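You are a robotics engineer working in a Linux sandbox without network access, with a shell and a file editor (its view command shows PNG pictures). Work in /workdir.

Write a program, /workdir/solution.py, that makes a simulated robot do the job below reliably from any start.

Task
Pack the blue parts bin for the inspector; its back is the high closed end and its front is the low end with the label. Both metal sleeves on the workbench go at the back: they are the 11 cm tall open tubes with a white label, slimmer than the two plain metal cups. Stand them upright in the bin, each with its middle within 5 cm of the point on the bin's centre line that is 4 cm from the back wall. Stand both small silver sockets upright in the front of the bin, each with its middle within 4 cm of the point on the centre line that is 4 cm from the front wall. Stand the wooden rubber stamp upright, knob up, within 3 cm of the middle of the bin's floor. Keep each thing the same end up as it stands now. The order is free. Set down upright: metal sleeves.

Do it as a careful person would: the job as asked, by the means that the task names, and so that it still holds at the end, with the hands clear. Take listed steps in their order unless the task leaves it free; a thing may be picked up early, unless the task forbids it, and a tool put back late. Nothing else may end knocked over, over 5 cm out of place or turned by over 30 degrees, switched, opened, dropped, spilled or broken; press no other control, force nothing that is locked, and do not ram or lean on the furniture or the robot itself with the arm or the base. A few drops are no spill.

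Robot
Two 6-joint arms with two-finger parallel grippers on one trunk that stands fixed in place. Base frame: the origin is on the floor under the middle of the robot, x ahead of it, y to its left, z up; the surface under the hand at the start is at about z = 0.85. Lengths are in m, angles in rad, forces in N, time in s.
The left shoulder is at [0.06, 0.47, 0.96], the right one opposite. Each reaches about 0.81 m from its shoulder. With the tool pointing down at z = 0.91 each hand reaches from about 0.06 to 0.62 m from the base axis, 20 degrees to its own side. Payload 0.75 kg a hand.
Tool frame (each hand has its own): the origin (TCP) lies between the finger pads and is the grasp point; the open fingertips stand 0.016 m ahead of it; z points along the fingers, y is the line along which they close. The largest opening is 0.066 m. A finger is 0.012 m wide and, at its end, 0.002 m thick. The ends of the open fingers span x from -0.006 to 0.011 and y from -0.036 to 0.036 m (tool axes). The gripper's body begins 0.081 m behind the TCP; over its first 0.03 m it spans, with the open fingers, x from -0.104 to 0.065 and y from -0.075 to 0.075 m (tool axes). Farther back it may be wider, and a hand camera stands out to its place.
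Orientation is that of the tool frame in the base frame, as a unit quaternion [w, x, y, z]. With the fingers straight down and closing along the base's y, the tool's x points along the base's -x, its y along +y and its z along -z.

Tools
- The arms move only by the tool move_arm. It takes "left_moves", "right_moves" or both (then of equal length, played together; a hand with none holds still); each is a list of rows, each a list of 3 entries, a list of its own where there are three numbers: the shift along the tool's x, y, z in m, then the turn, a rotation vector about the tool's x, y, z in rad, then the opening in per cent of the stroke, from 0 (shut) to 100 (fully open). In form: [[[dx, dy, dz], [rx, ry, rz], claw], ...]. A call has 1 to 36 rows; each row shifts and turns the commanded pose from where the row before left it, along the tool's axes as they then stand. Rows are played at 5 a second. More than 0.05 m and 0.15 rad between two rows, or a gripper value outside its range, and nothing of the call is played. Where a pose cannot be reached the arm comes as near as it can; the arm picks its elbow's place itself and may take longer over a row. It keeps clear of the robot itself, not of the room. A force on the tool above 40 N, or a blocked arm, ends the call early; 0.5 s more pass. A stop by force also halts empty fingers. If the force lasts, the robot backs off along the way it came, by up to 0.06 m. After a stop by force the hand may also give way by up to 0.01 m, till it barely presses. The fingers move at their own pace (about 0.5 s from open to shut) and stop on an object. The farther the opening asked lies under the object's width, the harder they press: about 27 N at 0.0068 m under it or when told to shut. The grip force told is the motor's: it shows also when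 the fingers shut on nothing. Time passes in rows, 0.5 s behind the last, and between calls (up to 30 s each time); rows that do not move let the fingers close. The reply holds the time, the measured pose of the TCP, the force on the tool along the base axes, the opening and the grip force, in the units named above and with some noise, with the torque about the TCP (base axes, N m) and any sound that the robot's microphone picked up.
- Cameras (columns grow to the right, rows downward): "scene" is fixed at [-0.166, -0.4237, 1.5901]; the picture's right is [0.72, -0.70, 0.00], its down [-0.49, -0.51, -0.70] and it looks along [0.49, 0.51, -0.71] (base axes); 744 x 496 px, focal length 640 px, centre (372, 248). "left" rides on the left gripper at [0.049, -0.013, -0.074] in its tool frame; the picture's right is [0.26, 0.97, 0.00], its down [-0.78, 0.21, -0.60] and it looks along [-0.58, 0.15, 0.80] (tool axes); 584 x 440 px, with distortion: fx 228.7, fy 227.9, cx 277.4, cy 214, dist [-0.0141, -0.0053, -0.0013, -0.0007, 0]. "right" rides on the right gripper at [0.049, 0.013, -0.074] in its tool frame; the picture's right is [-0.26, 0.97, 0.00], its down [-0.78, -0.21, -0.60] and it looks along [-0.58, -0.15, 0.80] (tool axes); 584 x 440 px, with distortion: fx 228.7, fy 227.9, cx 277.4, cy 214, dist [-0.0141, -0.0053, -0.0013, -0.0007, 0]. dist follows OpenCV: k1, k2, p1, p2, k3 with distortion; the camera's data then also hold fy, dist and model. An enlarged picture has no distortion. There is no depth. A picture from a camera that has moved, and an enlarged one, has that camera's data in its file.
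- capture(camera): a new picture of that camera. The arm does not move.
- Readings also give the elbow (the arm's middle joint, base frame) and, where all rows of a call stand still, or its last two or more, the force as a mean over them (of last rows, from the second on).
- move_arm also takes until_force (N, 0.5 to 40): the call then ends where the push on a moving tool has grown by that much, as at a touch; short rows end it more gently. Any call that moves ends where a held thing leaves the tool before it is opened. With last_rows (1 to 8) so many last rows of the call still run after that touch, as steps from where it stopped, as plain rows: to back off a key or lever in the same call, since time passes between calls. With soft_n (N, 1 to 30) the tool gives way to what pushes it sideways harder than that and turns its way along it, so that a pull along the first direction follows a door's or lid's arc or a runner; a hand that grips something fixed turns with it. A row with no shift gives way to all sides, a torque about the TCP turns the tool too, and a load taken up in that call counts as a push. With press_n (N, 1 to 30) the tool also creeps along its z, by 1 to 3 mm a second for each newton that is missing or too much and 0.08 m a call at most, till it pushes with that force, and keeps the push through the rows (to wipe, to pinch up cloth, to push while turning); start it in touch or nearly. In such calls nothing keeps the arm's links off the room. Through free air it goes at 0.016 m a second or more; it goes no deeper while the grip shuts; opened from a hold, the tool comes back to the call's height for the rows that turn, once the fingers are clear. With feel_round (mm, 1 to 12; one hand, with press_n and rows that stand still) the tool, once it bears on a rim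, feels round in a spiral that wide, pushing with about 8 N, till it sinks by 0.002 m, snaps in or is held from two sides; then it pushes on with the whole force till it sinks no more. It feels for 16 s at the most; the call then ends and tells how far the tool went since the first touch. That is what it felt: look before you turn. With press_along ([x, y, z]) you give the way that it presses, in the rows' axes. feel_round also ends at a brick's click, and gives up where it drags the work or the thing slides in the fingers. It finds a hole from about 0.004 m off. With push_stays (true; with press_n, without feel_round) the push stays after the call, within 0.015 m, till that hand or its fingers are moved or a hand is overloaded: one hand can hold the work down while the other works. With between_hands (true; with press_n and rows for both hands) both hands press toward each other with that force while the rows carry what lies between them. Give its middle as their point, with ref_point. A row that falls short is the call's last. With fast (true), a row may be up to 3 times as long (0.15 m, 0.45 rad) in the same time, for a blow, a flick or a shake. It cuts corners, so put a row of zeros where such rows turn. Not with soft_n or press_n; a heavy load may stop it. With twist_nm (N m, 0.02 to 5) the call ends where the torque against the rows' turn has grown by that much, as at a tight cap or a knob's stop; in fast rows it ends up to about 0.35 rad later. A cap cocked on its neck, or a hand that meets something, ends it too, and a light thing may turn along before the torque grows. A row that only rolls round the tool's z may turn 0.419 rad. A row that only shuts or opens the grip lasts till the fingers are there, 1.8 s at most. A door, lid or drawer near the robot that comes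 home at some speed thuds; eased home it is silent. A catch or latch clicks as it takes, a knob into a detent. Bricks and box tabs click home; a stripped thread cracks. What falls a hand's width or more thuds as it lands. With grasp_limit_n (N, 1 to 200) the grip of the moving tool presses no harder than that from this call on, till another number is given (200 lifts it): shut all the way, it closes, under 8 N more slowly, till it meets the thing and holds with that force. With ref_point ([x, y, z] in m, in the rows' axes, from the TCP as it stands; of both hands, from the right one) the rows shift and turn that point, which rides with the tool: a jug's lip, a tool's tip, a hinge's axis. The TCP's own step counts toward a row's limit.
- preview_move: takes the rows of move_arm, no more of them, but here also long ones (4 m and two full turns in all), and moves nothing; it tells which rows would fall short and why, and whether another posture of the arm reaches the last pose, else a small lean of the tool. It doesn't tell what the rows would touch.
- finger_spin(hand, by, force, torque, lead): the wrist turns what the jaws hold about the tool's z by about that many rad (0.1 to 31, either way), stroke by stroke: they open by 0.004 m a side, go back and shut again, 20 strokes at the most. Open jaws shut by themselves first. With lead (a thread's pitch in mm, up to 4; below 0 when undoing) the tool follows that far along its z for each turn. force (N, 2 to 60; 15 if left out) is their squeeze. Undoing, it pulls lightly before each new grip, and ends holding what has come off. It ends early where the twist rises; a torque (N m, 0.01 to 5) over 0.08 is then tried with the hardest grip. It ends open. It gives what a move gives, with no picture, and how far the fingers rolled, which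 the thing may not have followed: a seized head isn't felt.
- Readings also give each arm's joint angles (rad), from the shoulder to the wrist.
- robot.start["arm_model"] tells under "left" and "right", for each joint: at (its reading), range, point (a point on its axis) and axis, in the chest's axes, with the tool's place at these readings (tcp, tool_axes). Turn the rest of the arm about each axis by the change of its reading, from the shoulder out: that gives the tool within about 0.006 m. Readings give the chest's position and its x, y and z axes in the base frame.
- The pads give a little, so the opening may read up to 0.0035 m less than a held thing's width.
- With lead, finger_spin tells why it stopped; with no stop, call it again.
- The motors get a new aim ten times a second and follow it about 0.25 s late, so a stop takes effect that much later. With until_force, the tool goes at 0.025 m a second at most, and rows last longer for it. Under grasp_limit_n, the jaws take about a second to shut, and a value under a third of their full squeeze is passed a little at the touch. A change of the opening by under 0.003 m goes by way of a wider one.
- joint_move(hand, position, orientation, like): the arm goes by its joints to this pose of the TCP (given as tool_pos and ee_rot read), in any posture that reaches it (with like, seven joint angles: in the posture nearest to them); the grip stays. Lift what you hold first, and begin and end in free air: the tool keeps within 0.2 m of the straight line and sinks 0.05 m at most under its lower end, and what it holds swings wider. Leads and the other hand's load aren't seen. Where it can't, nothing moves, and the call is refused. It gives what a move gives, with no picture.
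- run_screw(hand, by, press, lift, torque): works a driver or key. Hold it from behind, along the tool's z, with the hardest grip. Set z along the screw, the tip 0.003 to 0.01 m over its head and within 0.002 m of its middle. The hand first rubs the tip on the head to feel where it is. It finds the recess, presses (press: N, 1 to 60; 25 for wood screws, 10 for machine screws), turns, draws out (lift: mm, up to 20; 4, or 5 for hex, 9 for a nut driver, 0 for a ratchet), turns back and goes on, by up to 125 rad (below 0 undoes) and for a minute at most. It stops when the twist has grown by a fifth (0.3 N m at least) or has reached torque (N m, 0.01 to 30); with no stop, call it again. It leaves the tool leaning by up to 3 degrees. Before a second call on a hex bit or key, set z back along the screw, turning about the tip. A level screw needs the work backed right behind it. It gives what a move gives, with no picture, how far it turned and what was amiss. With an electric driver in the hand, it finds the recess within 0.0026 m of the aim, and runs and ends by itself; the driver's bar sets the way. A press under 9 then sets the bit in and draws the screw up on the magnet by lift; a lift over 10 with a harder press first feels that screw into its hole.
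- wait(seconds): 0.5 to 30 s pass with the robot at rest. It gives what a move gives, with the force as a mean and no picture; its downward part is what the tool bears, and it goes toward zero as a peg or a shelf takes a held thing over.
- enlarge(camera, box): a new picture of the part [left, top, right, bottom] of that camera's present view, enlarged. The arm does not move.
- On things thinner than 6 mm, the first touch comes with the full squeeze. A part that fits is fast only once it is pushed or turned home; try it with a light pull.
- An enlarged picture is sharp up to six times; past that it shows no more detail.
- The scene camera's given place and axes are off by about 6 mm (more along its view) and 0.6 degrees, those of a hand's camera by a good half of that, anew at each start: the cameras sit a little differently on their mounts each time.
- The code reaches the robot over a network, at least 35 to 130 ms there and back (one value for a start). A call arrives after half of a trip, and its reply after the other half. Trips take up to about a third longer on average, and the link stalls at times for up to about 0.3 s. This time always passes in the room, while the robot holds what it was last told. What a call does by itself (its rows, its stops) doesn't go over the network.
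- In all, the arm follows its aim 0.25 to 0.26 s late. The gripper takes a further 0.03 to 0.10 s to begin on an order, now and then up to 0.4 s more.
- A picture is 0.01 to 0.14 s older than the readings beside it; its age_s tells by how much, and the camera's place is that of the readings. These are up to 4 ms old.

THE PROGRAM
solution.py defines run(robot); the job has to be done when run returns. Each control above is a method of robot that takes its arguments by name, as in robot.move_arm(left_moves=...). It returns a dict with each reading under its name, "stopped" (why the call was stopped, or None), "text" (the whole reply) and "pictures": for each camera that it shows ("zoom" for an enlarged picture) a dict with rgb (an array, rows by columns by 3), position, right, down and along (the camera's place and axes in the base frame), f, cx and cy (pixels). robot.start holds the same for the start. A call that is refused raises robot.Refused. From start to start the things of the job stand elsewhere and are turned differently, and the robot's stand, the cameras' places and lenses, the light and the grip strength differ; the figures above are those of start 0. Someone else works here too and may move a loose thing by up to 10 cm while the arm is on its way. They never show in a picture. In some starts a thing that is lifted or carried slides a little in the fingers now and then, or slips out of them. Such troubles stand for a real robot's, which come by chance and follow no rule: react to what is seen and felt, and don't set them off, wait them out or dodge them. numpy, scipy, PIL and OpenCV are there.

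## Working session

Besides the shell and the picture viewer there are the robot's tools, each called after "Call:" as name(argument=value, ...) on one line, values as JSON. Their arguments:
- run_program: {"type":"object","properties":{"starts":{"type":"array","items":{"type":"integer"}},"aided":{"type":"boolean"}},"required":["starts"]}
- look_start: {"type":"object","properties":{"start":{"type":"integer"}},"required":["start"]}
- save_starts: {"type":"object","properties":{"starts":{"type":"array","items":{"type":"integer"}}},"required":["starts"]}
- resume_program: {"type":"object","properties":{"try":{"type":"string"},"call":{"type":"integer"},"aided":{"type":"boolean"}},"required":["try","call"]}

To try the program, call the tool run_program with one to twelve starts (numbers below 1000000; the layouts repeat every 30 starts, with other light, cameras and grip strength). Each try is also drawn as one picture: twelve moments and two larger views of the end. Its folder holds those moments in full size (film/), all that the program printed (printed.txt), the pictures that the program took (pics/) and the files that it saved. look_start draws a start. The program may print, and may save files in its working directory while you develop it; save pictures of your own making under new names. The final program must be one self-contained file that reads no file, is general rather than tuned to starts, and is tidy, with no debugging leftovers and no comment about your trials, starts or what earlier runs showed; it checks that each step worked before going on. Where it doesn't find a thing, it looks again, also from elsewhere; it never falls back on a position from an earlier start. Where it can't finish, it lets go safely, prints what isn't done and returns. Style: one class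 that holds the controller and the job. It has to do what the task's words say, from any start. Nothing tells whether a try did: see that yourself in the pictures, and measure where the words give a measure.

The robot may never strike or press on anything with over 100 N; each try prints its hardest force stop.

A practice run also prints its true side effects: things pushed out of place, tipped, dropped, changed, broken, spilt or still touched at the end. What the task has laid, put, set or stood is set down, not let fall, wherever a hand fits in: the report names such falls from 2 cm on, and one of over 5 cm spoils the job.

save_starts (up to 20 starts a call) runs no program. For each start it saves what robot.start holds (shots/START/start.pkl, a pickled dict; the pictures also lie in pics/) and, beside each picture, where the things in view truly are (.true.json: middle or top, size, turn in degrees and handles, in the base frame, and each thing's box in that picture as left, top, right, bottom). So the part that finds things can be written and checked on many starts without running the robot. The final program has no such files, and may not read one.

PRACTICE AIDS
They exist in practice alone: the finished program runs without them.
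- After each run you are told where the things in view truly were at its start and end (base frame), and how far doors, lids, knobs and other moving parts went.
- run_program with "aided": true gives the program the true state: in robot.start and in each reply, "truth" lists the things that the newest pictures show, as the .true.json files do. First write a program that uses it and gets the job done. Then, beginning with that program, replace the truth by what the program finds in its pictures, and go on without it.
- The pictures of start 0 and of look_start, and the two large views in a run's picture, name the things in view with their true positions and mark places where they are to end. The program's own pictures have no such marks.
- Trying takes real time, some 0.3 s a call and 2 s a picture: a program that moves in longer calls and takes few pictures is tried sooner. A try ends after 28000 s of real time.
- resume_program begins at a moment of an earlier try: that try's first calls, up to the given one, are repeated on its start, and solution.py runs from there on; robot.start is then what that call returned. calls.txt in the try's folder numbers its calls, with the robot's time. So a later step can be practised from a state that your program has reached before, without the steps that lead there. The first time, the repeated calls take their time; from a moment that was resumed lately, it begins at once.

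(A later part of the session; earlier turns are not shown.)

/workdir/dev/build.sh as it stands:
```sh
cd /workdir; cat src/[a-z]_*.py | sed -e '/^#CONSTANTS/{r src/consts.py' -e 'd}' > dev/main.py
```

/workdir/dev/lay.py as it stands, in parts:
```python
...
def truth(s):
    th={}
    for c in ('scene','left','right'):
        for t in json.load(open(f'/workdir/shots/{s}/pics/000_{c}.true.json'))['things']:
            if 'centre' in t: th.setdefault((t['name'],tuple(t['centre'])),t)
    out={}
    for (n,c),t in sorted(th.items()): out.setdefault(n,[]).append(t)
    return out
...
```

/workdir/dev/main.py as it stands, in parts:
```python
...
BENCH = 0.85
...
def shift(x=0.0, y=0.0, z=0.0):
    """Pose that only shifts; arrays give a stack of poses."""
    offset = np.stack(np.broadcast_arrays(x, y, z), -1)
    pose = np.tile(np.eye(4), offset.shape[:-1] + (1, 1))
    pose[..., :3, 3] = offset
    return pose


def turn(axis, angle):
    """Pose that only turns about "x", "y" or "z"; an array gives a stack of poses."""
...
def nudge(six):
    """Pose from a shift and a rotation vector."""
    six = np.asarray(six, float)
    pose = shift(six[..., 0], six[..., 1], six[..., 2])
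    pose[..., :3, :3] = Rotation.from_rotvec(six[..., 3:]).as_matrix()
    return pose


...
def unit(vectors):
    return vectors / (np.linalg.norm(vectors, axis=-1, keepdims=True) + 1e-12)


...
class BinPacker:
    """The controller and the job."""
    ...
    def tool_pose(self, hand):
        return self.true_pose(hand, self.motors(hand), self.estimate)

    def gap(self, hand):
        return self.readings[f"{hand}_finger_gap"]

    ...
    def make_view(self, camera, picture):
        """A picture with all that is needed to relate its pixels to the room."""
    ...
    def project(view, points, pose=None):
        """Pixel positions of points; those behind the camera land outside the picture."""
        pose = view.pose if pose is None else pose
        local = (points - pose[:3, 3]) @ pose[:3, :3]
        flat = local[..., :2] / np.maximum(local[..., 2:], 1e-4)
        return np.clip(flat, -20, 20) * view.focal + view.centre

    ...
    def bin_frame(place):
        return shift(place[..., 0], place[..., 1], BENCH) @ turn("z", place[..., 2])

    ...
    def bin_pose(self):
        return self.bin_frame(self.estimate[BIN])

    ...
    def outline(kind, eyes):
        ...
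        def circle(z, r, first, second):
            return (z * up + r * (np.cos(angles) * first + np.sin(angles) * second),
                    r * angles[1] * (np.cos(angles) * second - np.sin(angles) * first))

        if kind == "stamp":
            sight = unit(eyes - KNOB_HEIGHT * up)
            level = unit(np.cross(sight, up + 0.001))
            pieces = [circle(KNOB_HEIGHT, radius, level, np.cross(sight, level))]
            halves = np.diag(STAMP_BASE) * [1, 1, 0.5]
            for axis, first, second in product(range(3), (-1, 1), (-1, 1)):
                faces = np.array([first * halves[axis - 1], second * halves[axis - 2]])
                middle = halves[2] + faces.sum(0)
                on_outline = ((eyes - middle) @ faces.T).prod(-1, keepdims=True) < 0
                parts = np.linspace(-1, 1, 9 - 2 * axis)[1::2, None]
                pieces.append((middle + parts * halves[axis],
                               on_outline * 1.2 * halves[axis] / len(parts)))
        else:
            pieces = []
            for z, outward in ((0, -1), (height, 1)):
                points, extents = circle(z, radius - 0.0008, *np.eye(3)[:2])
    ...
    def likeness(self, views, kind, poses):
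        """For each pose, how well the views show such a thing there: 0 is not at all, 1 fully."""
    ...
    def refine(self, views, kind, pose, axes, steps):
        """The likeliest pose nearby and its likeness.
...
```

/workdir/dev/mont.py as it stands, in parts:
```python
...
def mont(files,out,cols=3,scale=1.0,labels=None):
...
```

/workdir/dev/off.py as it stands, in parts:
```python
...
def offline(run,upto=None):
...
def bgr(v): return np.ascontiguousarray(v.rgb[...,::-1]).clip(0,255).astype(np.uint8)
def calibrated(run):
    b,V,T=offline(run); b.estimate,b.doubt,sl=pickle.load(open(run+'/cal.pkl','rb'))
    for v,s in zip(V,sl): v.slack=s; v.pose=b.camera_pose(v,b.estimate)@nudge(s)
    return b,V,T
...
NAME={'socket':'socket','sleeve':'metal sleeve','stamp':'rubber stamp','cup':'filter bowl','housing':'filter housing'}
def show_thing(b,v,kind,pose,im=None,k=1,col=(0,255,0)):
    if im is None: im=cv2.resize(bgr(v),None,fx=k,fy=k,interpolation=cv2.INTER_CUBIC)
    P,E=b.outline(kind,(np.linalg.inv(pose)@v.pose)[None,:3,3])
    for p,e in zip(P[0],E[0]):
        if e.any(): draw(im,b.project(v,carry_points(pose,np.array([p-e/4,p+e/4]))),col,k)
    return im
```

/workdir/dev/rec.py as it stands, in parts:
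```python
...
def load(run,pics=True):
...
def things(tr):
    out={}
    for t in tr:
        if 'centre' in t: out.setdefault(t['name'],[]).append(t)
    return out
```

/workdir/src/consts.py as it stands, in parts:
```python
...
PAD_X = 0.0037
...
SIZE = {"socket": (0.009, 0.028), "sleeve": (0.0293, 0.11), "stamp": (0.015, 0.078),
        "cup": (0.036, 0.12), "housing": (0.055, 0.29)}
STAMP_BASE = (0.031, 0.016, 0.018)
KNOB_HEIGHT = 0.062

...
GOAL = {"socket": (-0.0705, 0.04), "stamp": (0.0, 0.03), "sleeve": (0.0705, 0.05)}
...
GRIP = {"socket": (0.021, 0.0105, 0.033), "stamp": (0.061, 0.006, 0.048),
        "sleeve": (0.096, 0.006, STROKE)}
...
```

View /workdir/start0/pics/000_scene.png

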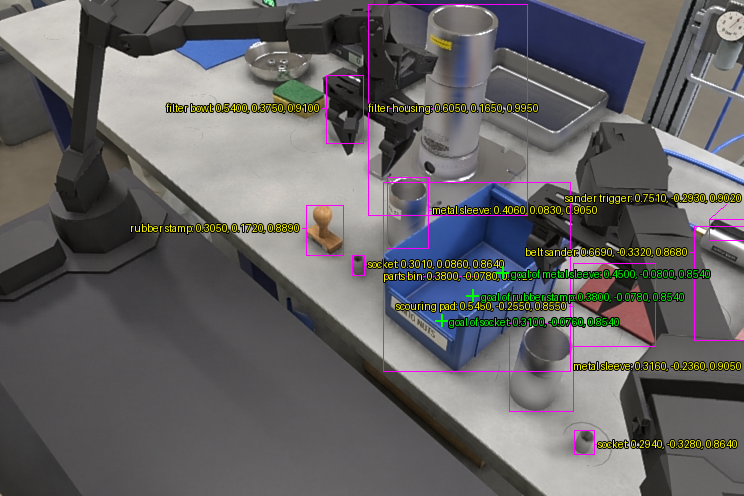

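```bash
cd /workdir && cat dev/t2.py dev/lay.py dev/mont.py dev/cam.py dev/t10.py; ls runs/009_start51 runs/009_start51/pics; cat runs/009_start51/log.txt | head -80
```

```text
from off import *
dd=[]
for run in sorted(glob.glob('runs/007_*')):
  mm=[]
  for fing in (0,1):
    b,V,T=offline(run); t=time.time(); B=T['parts bin'][0]
    if fing:
        for h in HANDS: b.calibrate_mount(h,V)
        mm.append(b.estimate[24:36].copy())
    p,a=b.search_bin(V[:1]+V[3:9]+V[13:19]); t1=time.time()-t
    err=lambda p:np.r_[(p[:2]-B['centre'][:2])*1e3,(np.degrees(p[2])-B['yaw']-90+180)%360-180]
    b.estimate[BIN]=p; b.calibrate(V,(40,30,20,12,6,4,3,3))
    if not fing: mm.append(b.estimate[24:36].copy())
  d=[]
  for k,h in enumerate(HANDS): d+=list((b.told_mount[h]@nudge(mm[0][6*k:6*k+6])@np.linalg.inv(b.told_mount[h]@nudge(mm[1][6*k:6*k+6])))[:3,3]*1e3)
  dd.append(d)
  print(run[-2:],err(b.estimate[BIN]),'tcp bin-vs-finger',np.array(d),' '.join('%d'%(100*v.matched/v.expected) if v.expected>10 else '-' for v in V),'slack',np.sqrt(np.mean([v.slack**2 for v in V],0))*[1e3,1e3,1e3,573,573,573])
  pickle.dump((b.estimate,b.doubt,[v.slack for v in V]),open(run+'/cal.pkl','wb'))
print(np.mean(dd,0),np.std(dd,0))
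import json,pickle,sys,os,numpy as np
def truth(s):
    th={}
    for c in ('scene','left','right'):
        for t in json.load(open(f'/workdir/shots/{s}/pics/000_{c}.true.json'))['things']:
            if 'centre' in t: th.setdefault((t['name'],tuple(t['centre'])),t)
    out={}
    for (n,c),t in sorted(th.items()): out.setdefault(n,[]).append(t)
    return out
if __name__=='__main__':
  L=np.array([.06,.47]);R=np.array([.06,-.47])
  f=lambda p:'%.2f/%.2f'%(np.linalg.norm(np.array(p[:2])-L),np.linalg.norm(np.array(p[:2])-R))
  for s in range(30):
    t=truth(s);b=t['parts bin'][0];a=np.radians(b['yaw']+90);u=np.array([np.cos(a),np.sin(a)]);c=np.array(b['centre'][:2])
    print(s,'back dir %4d'%((b['yaw']+270)%360-180),'back',f(c+.07*u),'mid',f(c),'front',f(c-.07*u),'| sl',*[f(x['centre']) for x in t['metal sleeve']],'so',*[f(x['centre']) for x in t['socket']],'st',f(t['rubber stamp'][0]['centre']), t.get('filter housing',[{}])[0].get('centre'))
import cv2,numpy as np,sys
def mont(files,out,cols=3,scale=1.0,labels=None):
    ims=[cv2.imread(f) if isinstance(f,str) else f for f in files]
    h=max(i.shape[0] for i in ims);w=max(i.shape[1] for i in ims)
    rows=(len(ims)+cols-1)//cols
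    M=np.zeros((rows*h,cols*w,3),np.uint8)
    for k,i in enumerate(ims):
        i=i.copy()
        if labels: cv2.putText(i,str(labels[k]),(5,20),0,0.7,(0,255,255),2)
        M[k//cols*h:k//cols*h+i.shape[0],k%cols*w:k%cols*w+i.shape[1]]=i
    if scale!=1: M=cv2.resize(M,None,fx=scale,fy=scale,interpolation=cv2.INTER_AREA)
    cv2.imwrite(out,M)
import numpy as np, cv2
from scipy.spatial.transform import Rotation as Rot
class Cam:
    def __init__(s,pic):
        s.rgb=pic['rgb']; s.p=np.array(pic['position'],float)
        M=np.array([pic['right'],pic['down'],pic['along']],float).T
        u,_,v=np.linalg.svd(M); s.R=u@v
        s.f=np.array([pic['f'],pic.get('fy',pic['f'])]); s.c=np.array([pic['cx'],pic['cy']])-.5
        s.k=np.array(pic.get('dist',[0]*5),float)
        s.p0,s.R0=s.p.copy(),s.R.copy()
    def proj(s,X,p=None,R=None):
        Y=(np.asarray(X)-(s.p if p is None else p))@(s.R if R is None else R)
        z=np.maximum(Y[...,2],1e-3); x=np.clip(Y[...,0]/z,-1.8,1.8);y=np.clip(Y[...,1]/z,-1.5,1.5)
        k1,k2,p1,p2,k3=s.k; r=x*x+y*y; g=1+k1*r+k2*r*r+k3*r**3
        return np.stack([x*g+2*p1*x*y+p2*(r+2*x*x),y*g+p1*(r+2*y*y)+2*p2*x*y],-1)*s.f+s.c
    def ray(s,uv):
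        t=(np.asarray(uv,float)-s.c)/s.f; x,y=t[...,0].copy(),t[...,1].copy();k1,k2,p1,p2,k3=s.k
        for _ in range(10):
            r=x*x+y*y; g=1+k1*r+k2*r*r+k3*r**3
            x,y=(t[...,0]-2*p1*x*y-p2*(r+2*x*x))/g,(t[...,1]-p1*(r+2*y*y)-2*p2*x*y)/g
        return np.stack([x,y,np.ones_like(x)],-1)@s.R.T
    def onz(s,uv,z):
        d=s.ray(uv); return s.p+d*((z-s.p[2])/d[...,2])[...,None]
def line(a,b,n=12): return np.linspace(np.array(a,float),np.array(b,float),n)
def binframe(t):
    a=np.radians(t['yaw']+90); return np.array([*t['centre'][:2],.85]),Rot.from_rotvec([0,0,a]).as_matrix()
def draw(im,uv,col,k=1): cv2.polylines(im,[(((uv+.5)*k-.5)*16).astype(np.int32)],False,col,1,cv2.LINE_AA,4)
def circ(c,r,n=40):
    a=np.linspace(0,2*np.pi,n); return np.array(c)+r*np.stack([np.cos(a),np.sin(a),0*a],1)
from off import *
NAME={'socket':'socket','sleeve':'metal sleeve','stamp':'rubber stamp','cup':'filter bowl','housing':'filter housing'}
def one(run):
    b,V,T=calibrated(run); B=T['parts bin'][0]; G=b.bin_pose@np.linalg.inv(b.bin_frame(np.r_[B['centre'][:2],np.radians(B['yaw']+90)])); out=run[-2:]
    for kind,st in(('socket',.003),('sleeve',.006),('stamp',.006),('cup',.008),('housing',.008)):
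        t=time.time(); X,Y=np.meshgrid(np.arange(.15,.75,st),np.arange(-.6,.6,st)); P=shift(X.ravel(),Y.ravel(),BENCH)@turn('z',np.pi/2)
        S=b.likeness(V,kind,P); S0=S.copy(); tr=carry_points(G,np.array(list({tuple(x['centre']) for v in V for x in v.truth.get(NAME[kind],[])}|{tuple(x['centre']) for x in T[NAME[kind]]})))[:,:2]; o=[]
        for k in range(8):
            i=S.argmax(); p,s=b.refine(V,kind,P[i],np.eye(6)[:2]*st/2,3); o.append('%.2f(%s)'%(s,'%.1f'%(1e3*np.linalg.norm(tr-p[:2,3],axis=1).min()))); S[np.linalg.norm(P[:,:2,3]-P[i,:2,3],axis=1)<SIZE[kind][0]*2]=-1
        out+=' | %s%d '%(kind,len(tr))+' '.join(sorted(o)[::-1][:2 if kind in('stamp','housing') else 3])
    return out
from multiprocessing import Pool
for o in Pool(2).imap(one,sorted(glob.glob('runs/007_*'))): print(o)
runs/009_start51:
calls.pkl
calls.txt
film
film.png
log.txt
pics
printed.txt
solution.py

runs/009_start51/pics:
000_left.json
000_left.png
000_right.json
000_right.png
000_scene.json
000_scene.png
006_right.json
006_right.png
014_right.json
014_right.png
019_right.json
019_right.png
025_right.json
025_right.png
028_right.json
028_right.png
038_right.json
038_right.png
043_right.json
043_right.png
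049_right.json
049_right.png
052_right.json
052_right.png
right sleeve 0 -30 0.088
  seen [1.  1.  1.4] 0.83
  z35     err [ 0.7 -0.2  1. ] 0.4 gap 65.8 0.1 [-12.5, -0.7, -5.7] rel [38.7 -1.  65.3] z 0 tilt 0 yaw -7.0
  z15     err [-1.1  0.2 -0.4] 0.3 gap 65.8 0.1 [1.7, -1.1, 7.2] rel [26.9 -1.4 47.4] z 0 tilt 0 yaw -7.0
  z0      err [-0.1  1.3 -0.6] 0.2 gap 65.8 0.0 [2.3, -1.2, 7.4] rel [20.  -2.3 33.9] z 0 tilt 0 yaw -7.0
  z0      err [-0.1  1.3 -0.6] 0.2 gap 65.8 0.0 [2.3, -1.2, 7.4] rel [20.  -2.3 33.9] z 0 tilt 0 yaw -7.0
  shut    err [-0.1  1.7 -1.4] 0.3 gap 59.4 26.6 [-3.4, -0.7, 4.2] rel [19.5 -1.7 33.3] z 0 tilt 0 yaw -7.0
  lifted   gap 59.4 27.3 [0.6, 1.6, -10.4] rel [18.1 -2.  33.3] z 147 tilt 1 yaw -7.0
  z25     err [-0.3  0.8 -0.5] 0.6 gap 59.4 26.8 [1.3, 0.8, 6.1] rel [19.5 -1.6 33.8] z 24 tilt 1 yaw -7.0
  z10     err [-0.  -0.7  0.8] 0.3 gap 59.4 27.0 [2.3, -1.1, 6.8] rel [19.7 -1.9 34. ] z 10 tilt 0 yaw -7.0
  z0      err [-0.5  0.2  0.7] 0.6 gap 59.4 27.3 [2.5, -0.9, 5.8] rel [18.8 -2.  33.3] z 0 tilt 1 yaw -8.0
  z-3     err [ 1.5 -0.1  2.9] 0.7 gap 59.4 26.7 [1.4, 1.7, 12.3] rel [20.3 -1.6 32.7] z 0 tilt 0 yaw -7.0
  open    err [ 0.9 -0.3 -0.2] 0.6 gap 66.0 0.1 [1.1, 1.9, 7.4] rel [17.2 -1.5 30.8] z 0 tilt 0 yaw -7.0
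  up      err [ 0.5 -0.3 -1.8] 0.7 gap 66.0 0.0 [-0.4, 0.5, -10.2] rel [30.  -1.7 56.2] z 0 tilt 0 yaw -7.0
right sleeve 0 -40 0.088
  seen [ 2.1  1.5 -0.9] 0.81
  z35     err [-0.4 -0.8 -2.3] 0.1 gap 66.0 0.0 [14.7, 0.9, 2.3] rel [45.3 -0.9 56.7] z 0 tilt 0 yaw -7.0
  z15     err [-1.3  0.8  2.5] 0.4 gap 66.0 0.0 [1.4, -2.3, 7.3] rel [35.3 -2.6 45.3] z 0 tilt 0 yaw -7.0
  z0      err [ 0.1 -0.5  0.1] 0.7 gap 66.0 0.0 [1.4, -0.7, 6.4] rel [24.7 -1.1 31.3] z 0 tilt 0 yaw -7.0
  z0      err [ 0.1 -0.5  0.1] 0.7 gap 66.0 0.0 [1.4, -0.7, 6.4] rel [24.7 -1.1 31.3] z 0 tilt 0 yaw -7.0
  shut    err [-0.  -0.5 -0.6] 0.5 gap 59.3 26.4 [0.5, -0.4, 5.8] rel [24.2 -1.1 30.9] z 0 tilt 0 yaw -7.0
  !! call 31 t 39.8 stopped in row 8 (right hand): the held thing left the tool; the commanded pose is now the measured one ['heard: thud', 'stopped in row 8 (right hand): the held thing left the tool; the commanded pose is now the measured one']
  lifted   gap 0.0 19.0 [3.7, 2.2, 4.5] rel [146.2 100.5 159.8] z -2 tilt 90 yaw 163.0
  z25     err [-0.   0.6  0.1] 0.3 gap 0.0 18.9 [1.5, -2.6, 7.5] rel [ 94.4 116.9  36.5] z -7 tilt 90 yaw 163.0
  z10     err [ 0.1 -1.6  0.3] 0.2 gap 0.0 18.7 [1.0, -0.4, 6.5] rel [ 85.4 118.6  25.1] z -7 tilt 90 yaw 163.0
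  z0      err [-0.4  0.7  0.6] 0.0 gap 0.0 18.5 [2.0, -0.4, 7.5] rel [ 79.1 116.2  17.9] z -7 tilt 90 yaw 163.0
  z-3     err [-0.2 -0.8 -0.8] 0.2 gap 0.0 18.9 [2.1, -0.6, 7.2] rel [ 76.5 117.5  14.8] z -7 tilt 90 yaw 163.0
  open    err [-0.3 -0.3 -1.7] 0.4 gap 65.9 0.1 [2.5, 1.9, 6.8] rel [ 75.6 117.1  14.8] z -7 tilt 90 yaw 163.0
  up      err [ 1.1  0.7 -0.2] 0.4 gap 65.9 0.1 [-0.5, -1.8, -11.2] rel [ 97.5 116.1  36.7] z -7 tilt 90 yaw 163.0
right sleeve 0 0 0.088
  seen [-1.8  3.8 -1.6] 0.05
```

```bash
cd /workdir && cat > dev/t12.py <<'EOF'
from off import *
ims=[]
for run in sorted(glob.glob('runs/008_*'))+['runs/009_start37','runs/009_start36']:
    s=run.split('start')[-1]; L=load(run); b=BinPacker(SimpleNamespace(start=L[0][2])); b.estimate,b.doubt,_=pickle.load(open(f'runs/007_start{s}/cal.pkl','rb')); o=[]
    from lay import truth
    B=truth(int(s)%30)['parts bin'][0]; G=b.bin_pose@np.linalg.inv(b.bin_frame(np.r_[B['centre'][:2],np.radians(B['yaw']+90)]))
    for i,(n,kw,r) in enumerate(L):
        if 'time' in r: b.readings=r
        if n!='capture': continue
        h=kw['camera']; t=b.tool_pose(h); T=things(r['truth']); g=b.gap(h)
        if b.readings[h+'_finger_force']<10 or g<.01: continue
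        v=b.make_view(h,r['pictures'][h])
        kind,c=min([(k,c) for k in GOAL for c in T.get(NAME[k],[])],key=lambda kc:np.linalg.norm(kc[1]['centre'][:2]-t[:2,3]))
        H=SIZE[kind][1]; P=G@shift(*c['centre'])@turn('z',np.radians(c['yaw']))@shift(z=-H/2)
        ax=t@shift(PAD_X,0,GRIP[kind][1]); P0=ax@nudge([.002,0,-.002,0,.08,0])@np.linalg.inv(ax)@P
        k=.04*(kind=='stamp'); Q,l=b.refine([v],kind,P0,ax,[.002,.001,.002,k,.05,k])
        o.append('%s %.2f>%.2f e%s tilt %.0f/%s'%(kind[:2],b.likeness([v],kind,P[None])[0],l,np.round(((Q-P)@shift(z=H/2))[:3,3]*1e3).astype(int),np.degrees(np.arccos(Q[2,2])),c['tilt']))
        if s in('33','48'): ims.append(show_thing(b,v,kind,Q))
    print(s,' | '.join(o))
mont(ims[::2][:12],'dev/a.jpg',4,.6)
EOF
sh dev/build.sh; python dev/t12.py
```

```text
33 so 0.61>0.89 e[-3  0  3] tilt 2/1 | so 0.76>0.82 e[-1  0  2] tilt 0/0 | so 0.72>0.84 e[-2 -1  3] tilt 0/0 | so 0.54>0.87 e[-3  0  1] tilt 1/1 | so 0.70>0.84 e[-2 -1  1] tilt 2/0 | so 0.66>0.80 e[-2  0  0] tilt 8/0 | sl 0.33>0.82 e[ 0 -2  0] tilt 1/2 | sl 0.61>0.72 e[-3 -2  1] tilt 3/1 | sl 0.68>0.82 e[-1 -1  0] tilt 1/0 | sl 0.44>0.88 e[-2 -1 -2] tilt 4/2 | sl 0.64>0.85 e[ 0 -1 -1] tilt 1/1 | sl 0.51>0.83 e[-1 -1 -2] tilt 2/0 | st 0.28>0.55 e[-3  1  4] tilt 4/1 | st 0.46>0.61 e[-2  1  2] tilt 2/0 | st 0.44>0.58 e[0 3 5] tilt 5/0 | st 0.22>0.50 e[-2  2  0] tilt 4/1 | st 0.38>0.53 e[-1  0  1] tilt 3/1 | st 0.34>0.55 e[2 2 0] tilt 4/0
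34 so 0.36>0.90 e[-2 -1  1] tilt 1/1 | so 0.54>0.78 e[-3 -2  3] tilt 0/0 | so 0.41>0.83 e[-1 -3  1] tilt 0/0 | so 0.57>0.83 e[ 0 -1 -1] tilt 2/1 | so 0.61>0.79 e[ 1  0 -1] tilt 3/0 | so 0.60>0.78 e[-2 -2  1] tilt 6/0 | sl 0.44>0.83 e[-2 -3  1] tilt 1/1 | sl 0.44>0.81 e[-2 -1  1] tilt 0/1 | sl 0.61>0.80 e[-1 -3  1] tilt 2/0 | st 0.32>0.63 e[3 1 1] tilt 3/1 | st 0.40>0.67 e[0 0 5] tilt 4/1 | st 0.37>0.65 e[0 0 4] tilt 2/0 | st 0.31>0.49 e[-1  1  2] tilt 4/1 | st 0.51>0.58 e[1 0 0] tilt 0/1 | st 0.49>0.56 e[-3  3  3] tilt 3/0
48 so 0.30>0.81 e[-2  0 -1] tilt 5/1 | so 0.24>0.80 e[-4 -1  2] tilt 2/0 | so 0.37>0.85 e[-4  0  1] tilt 0/0 | so 0.32>0.75 e[ 0  2 -3] tilt 5/1 | so 0.24>0.77 e[-3  1  0] tilt 2/1 | so 0.53>0.76 e[-3  0  0] tilt 5/0 | sl 0.27>0.87 e[-3 -2 -1] tilt 1/1 | sl 0.13>0.75 e[-3 -1 -3] tilt 1/1 | sl 0.24>0.81 e[-2 -1 -1] tilt 0/0 | sl 0.56>0.83 e[-2 -1  0] tilt 2/2 | sl 0.25>0.82 e[-2 -1 -3] tilt 2/1 | sl 0.47>0.83 e[-2 -1 -2] tilt 2/0 | st 0.34>0.68 e[-1  0  3] tilt 5/2 | st 0.27>0.64 e[-3  1  2] tilt 5/1 | st 0.34>0.66 e[-2  0  3] tilt 6/0 | st 0.14>0.52 e[-4  2  1] tilt 5/1 | st 0.19>0.53 e[-3  1 -1] tilt 3/1 | st 0.33>0.55 e[-1  0 -1] tilt 4/0
51 so 0.65>0.83 e[-1  0  2] tilt 2/1 | so 0.57>0.80 e[-1  0  3] tilt 0/0 | so 0.59>0.83 e[-1  1  2] tilt 1/0 | so 0.75>0.86 e[ 1  1 -2] tilt 4/1 | so 0.42>0.79 e[1 1 0] tilt 4/3 | so 0.37>0.75 e[-2  0  1] tilt 9/1 | sl 0.61>0.89 e[-1  2  1] tilt 1/1 | sl 0.66>0.77 e[0 1 1] tilt 0/1 | sl 0.53>0.77 e[1 1 0] tilt 1/0 | sl 0.50>0.83 e[1 0 1] tilt 3/2 | sl 0.79>0.84 e[ 0  1 -1] tilt 1/0 | sl 0.72>0.82 e[ 0  1 -1] tilt 2/0 | st 0.48>0.67 e[-3  1  2] tilt 3/1 | st 0.36>0.66 e[-5  0  1] tilt 2/0 | st 0.39>0.67 e[-5  0  1] tilt 2/0 | st 0.29>0.63 e[-2  1 -1] tilt 3/1 | st 0.30>0.67 e[-3  0 -2] tilt 0/0 | st 0.31>0.68 e[-2 -1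 -2] tilt 1/0
37 sl 0.58>0.86 e[-1  1  0] tilt 1/1 | sl 0.75>0.82 e[ 0  0 -2] tilt 1/1 | sl 0.43>0.83 e[-1  2 -1] tilt 2/1 | sl 0.74>0.82 e[-1  0  0] tilt 0/1 | sl 0.51>0.87 e[-1  1  0] tilt 2/1 | sl 0.73>0.81 e[-1  1  1] tilt 1/1 | sl 0.61>0.79 e[-1  2 -2] tilt 2/1 | sl 0.69>0.78 e[ 0  1 -1] tilt 1/1 | sl 0.54>0.80 e[-1  1 -1] tilt 2/1 | sl 0.51>0.77 e[ 0  0 -1] tilt 1/2 | sl 0.49>0.82 e[-1  1  0] tilt 4/4 | sl 0.58>0.80 e[-1  0 -1] tilt 1/2 | sl 0.27>0.85 e[-1  1 -1] tilt 4/3 | sl 0.38>0.72 e[ 0  0 -2] tilt 1/3 | sl 0.46>0.88 e[-1  1  0] tilt 2/2 | sl 0.52>0.74 e[ 1  1 -2] tilt 2/2
36 sl 0.47>0.87 e[ 0  0 -1] tilt 4/2 | sl 0.54>0.82 e[-1  0  2] tilt 0/0 | sl 0.61>0.85 e[ 1 -1  0] tilt 3/1 | sl 0.71>0.81 e[ 1 -1  0] tilt 2/1 | sl 0.82>0.89 e[-2 -1  1] tilt 2/1 | sl 0.60>0.77 e[ 0 -1  0] tilt 1/0 | sl 0.55>0.85 e[ 0 -1  2] tilt 1/1 | sl 0.56>0.80 e[ 0 -1  1] tilt 0/1 | sl 0.54>0.86 e[ 1 -1  0] tilt 4/2 | sl 0.70>0.81 e[-2 -1 -1] tilt 3/1 | sl 0.58>0.84 e[-1 -1  2] tilt 1/1 | sl 0.61>0.84 e[0 0 0] tilt 2/0 | sl 0.52>0.86 e[-2  0  2] tilt 2/1 | sl 0.68>0.85 e[ 0  0 -1] tilt 2/0 | sl 0.66>0.88 e[-1  0  0] tilt 2/1 | sl 0.65>0.77 e[-1  0 -1] tilt 0/0
```

View /workdir/dev/a.jpg

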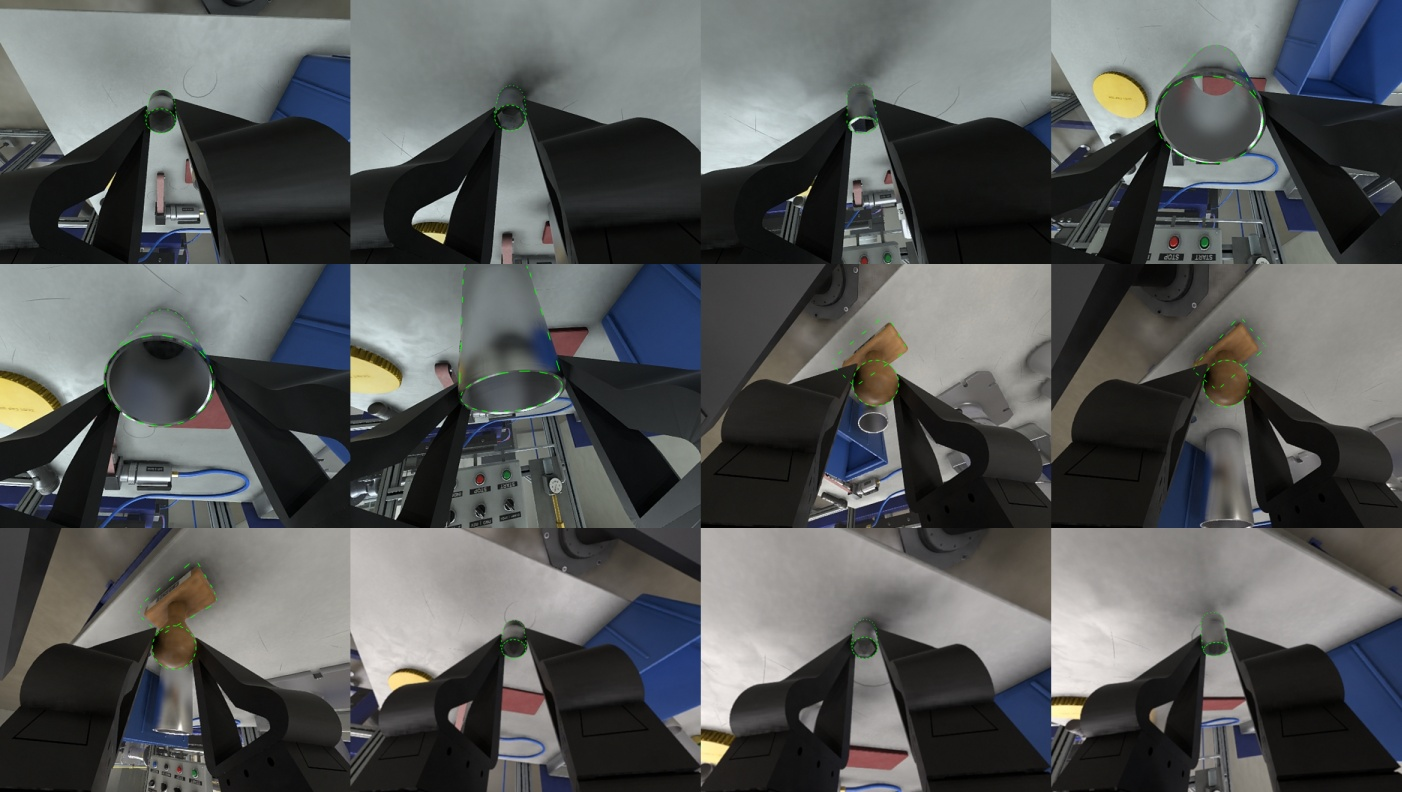

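```bash
cd /workdir && cat > dev/t13.py <<'EOF'
from off import *
import main
from lay import truth
print(truth(0)['rubber stamp'], truth(0)['socket'][0],truth(0)['metal sleeve'][0])
ims=[]
for run in sorted(glob.glob('runs/007_*'))[:6]:
    b,V,T=calibrated(run); B=T['parts bin'][0]; G=b.bin_pose@np.linalg.inv(b.bin_frame(np.r_[B['centre'][:2],np.radians(B['yaw']+90)]))
    c=T['rubber stamp'][0]; P=G@shift(*c['centre'][:2],BENCH)@turn('z',np.radians(c['yaw']))
    P,l=b.refine(V[1:],'stamp',P,P,[.002,.002,0,0,0,.03]); print(run,l)
    v=min([v for v in V[1:] if b.likeness([v],'stamp',P[None])[0]>.3],key=lambda v:np.linalg.norm((v.pose-P)[:3,3])*abs(unit((v.pose-P)[:3,3])[2])**2)
    im=show_thing(b,v,'stamp',P,k=6); u=(b.project(v,(P@shift(z=.04))[:3,3])*6).astype(int); im=cv2.copyMakeBorder(im,200,200,200,200,0); ims.append(im[u[1]:u[1]+400,u[0]:u[0]+400])
run='runs/008_start33'; b,V,T=offline(run); b.estimate,b.doubt,_=pickle.load(open(f'runs/007_start33/cal.pkl','rb'))
ims+= [cv2.resize(bgr(v)[60:260,170:370],None,fx=2,fy=2) for v in V[-12:]][::2]
mont(ims,'dev/a.jpg',4,.8)
EOF
python dev/t13.py
```

```text
[{'name': 'rubber stamp', 'centre': [0.305, 0.172, 0.889], 'size': [0.062, 0.032, 0.078], 'yaw': -90.0, 'tilt': 0, 'foot_top_z': [0.85, 0.928], 'handles': [[0.305, 0.172, 0.911]], 'box': [306, 205, 343, 255]}] {'name': 'socket', 'centre': [0.294, -0.328, 0.864], 'size': [0.019, 0.018, 0.028], 'yaw': 147.0, 'tilt': 0, 'foot_top_z': [0.85, 0.878], 'box': [574, 430, 594, 454]} {'name': 'metal sleeve', 'centre': [0.316, -0.236, 0.905], 'size': [0.06, 0.058, 0.11], 'yaw': 72.0, 'tilt': 0, 'foot_top_z': [0.85, 0.96], 'box': [509, 323, 573, 411]}
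runs/007_start30 0.6197576740827262
runs/007_start33 0.6568156011301863
runs/007_start34 0.6325891516995913
runs/007_start36 0.6174491486980247
runs/007_start37 0.5752766395786079
runs/007_start41 0.6444487501322158
```

View /workdir/dev/a.jpg

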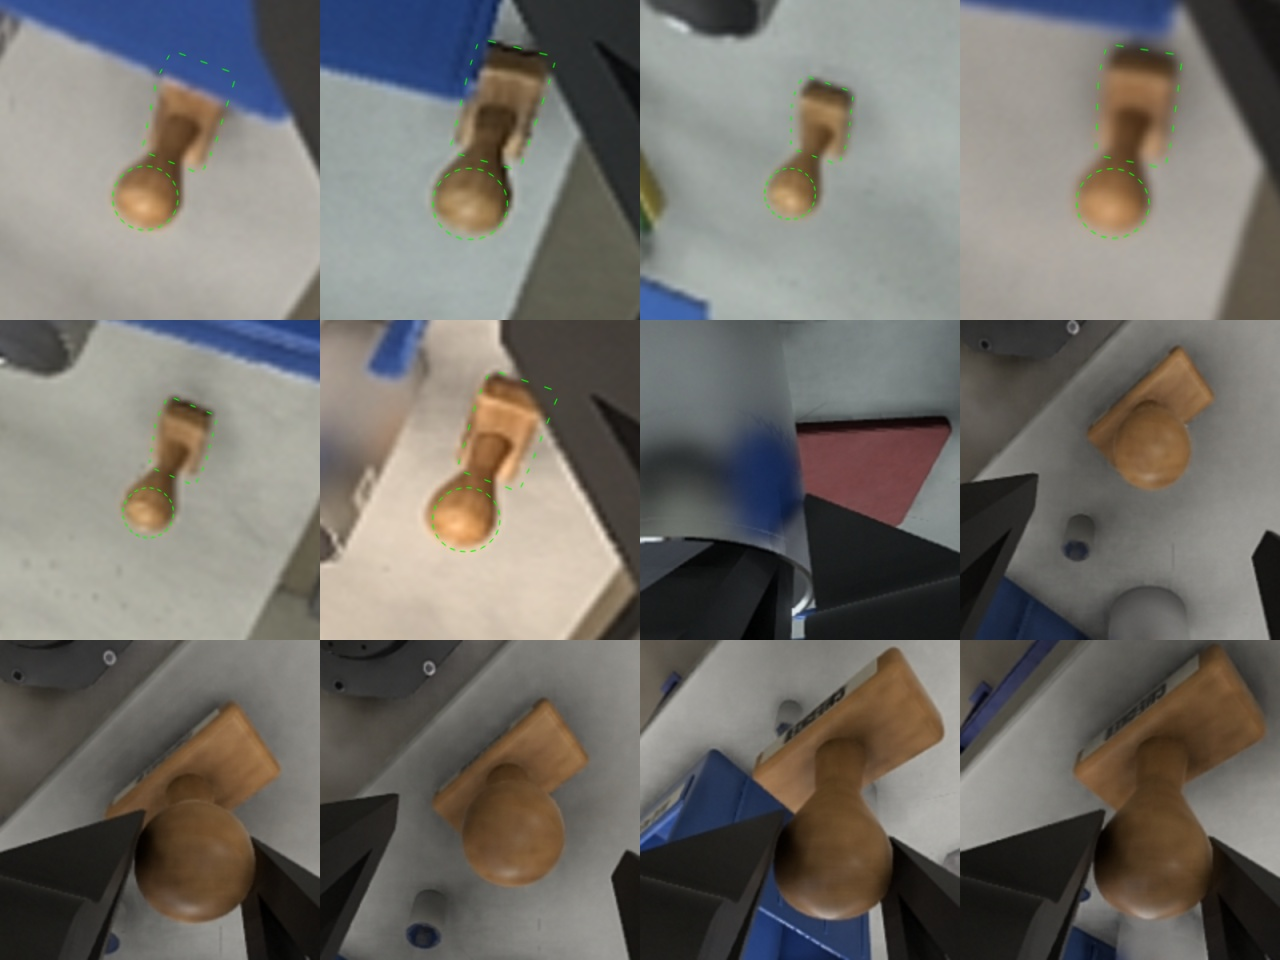

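```bash
cd /workdir && python - <<'EOF'
import re
p='src/d_things.py'; s=open(p).read()
s=s.replace("""            halves = np.diag(STAMP_BASE) * [1, 1, 0.5]
""","""            halves = np.diag(STAMP_BLOCK)
""").replace("middle = halves[2] + faces.sum(0)","middle = STAMP_BASE[2] * up - halves[2] + faces.sum(0)")
open(p,'w').write(s)
p='src/consts.py'; s=open(p).read()
s=s.replace("STAMP_BASE = (0.031, 0.016, 0.018)\n","STAMP_BASE = (0.031, 0.016, 0.018)  # half length, half width, height\nSTAMP_BLOCK = (0.031, 0.016, 0.009)  # the half sizes of its outline\n")
open(p,'w').write(s)
EOF
sh dev/build.sh; cat > dev/t13.py <<'EOF'
from off import *
import main
D=[]
for run in sorted(glob.glob('runs/007_*'))[:8]:
    b,V,T=calibrated(run); B=T['parts bin'][0]; G=b.bin_pose@np.linalg.inv(b.bin_frame(np.r_[B['centre'][:2],np.radians(B['yaw']+90)]))
    c=T['rubber stamp'][0]; P=G@shift(*c['centre'][:2],BENCH)@turn('z',np.radians(c['yaw']))
    V=[v for v in V[1:] if b.likeness([v],'stamp',P[None])[0]>.25]
    D.append([b,V,P])
def setp(x):
    main.STAMP_BLOCK=tuple(x[:3]); main.STAMP_BASE=(.031,.016,x[3]); main.KNOB_HEIGHT=x[4]; main.SIZE['stamp']=(x[5],.078)
def f(x):
    setp(x); return np.mean([b.likeness(V,'stamp',P[None])[0] for b,V,P in D])
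x=np.array([.031,.016,.009,.018,.062,.015]); print(f(x))
for st in (.002,.001,.001,.0005,.0005,.0003):
    for k in range(6):
        for _ in range(3):
            C=[x+d*st*np.eye(6)[k] for d in(0,-1,1)]; x=max(C,key=f)
    setp(x)
    for d in D: d[2],l=d[0].refine(d[1],'stamp',d[2],d[2],[.001,.001,0,0,0,.02])
    print(x*1e3,f(x))
EOF
python dev/t13.py
```

```text
0.5808284523214413
[31. 14.  7. 16. 64. 15.] 0.6429589195406281
[31. 14.  8. 16. 62. 15.] 0.64933353094387
[31. 14.  8. 15. 62. 15.] 0.6510393355861586
[31.  14.5  7.5 14.  62.  15. ] 0.6547361424211693
[31.  14.5  7.  13.5 62.  15. ] 0.6551088043411877
[31.  14.5  7.  13.5 62.  15. ] 0.6551257491912101
```

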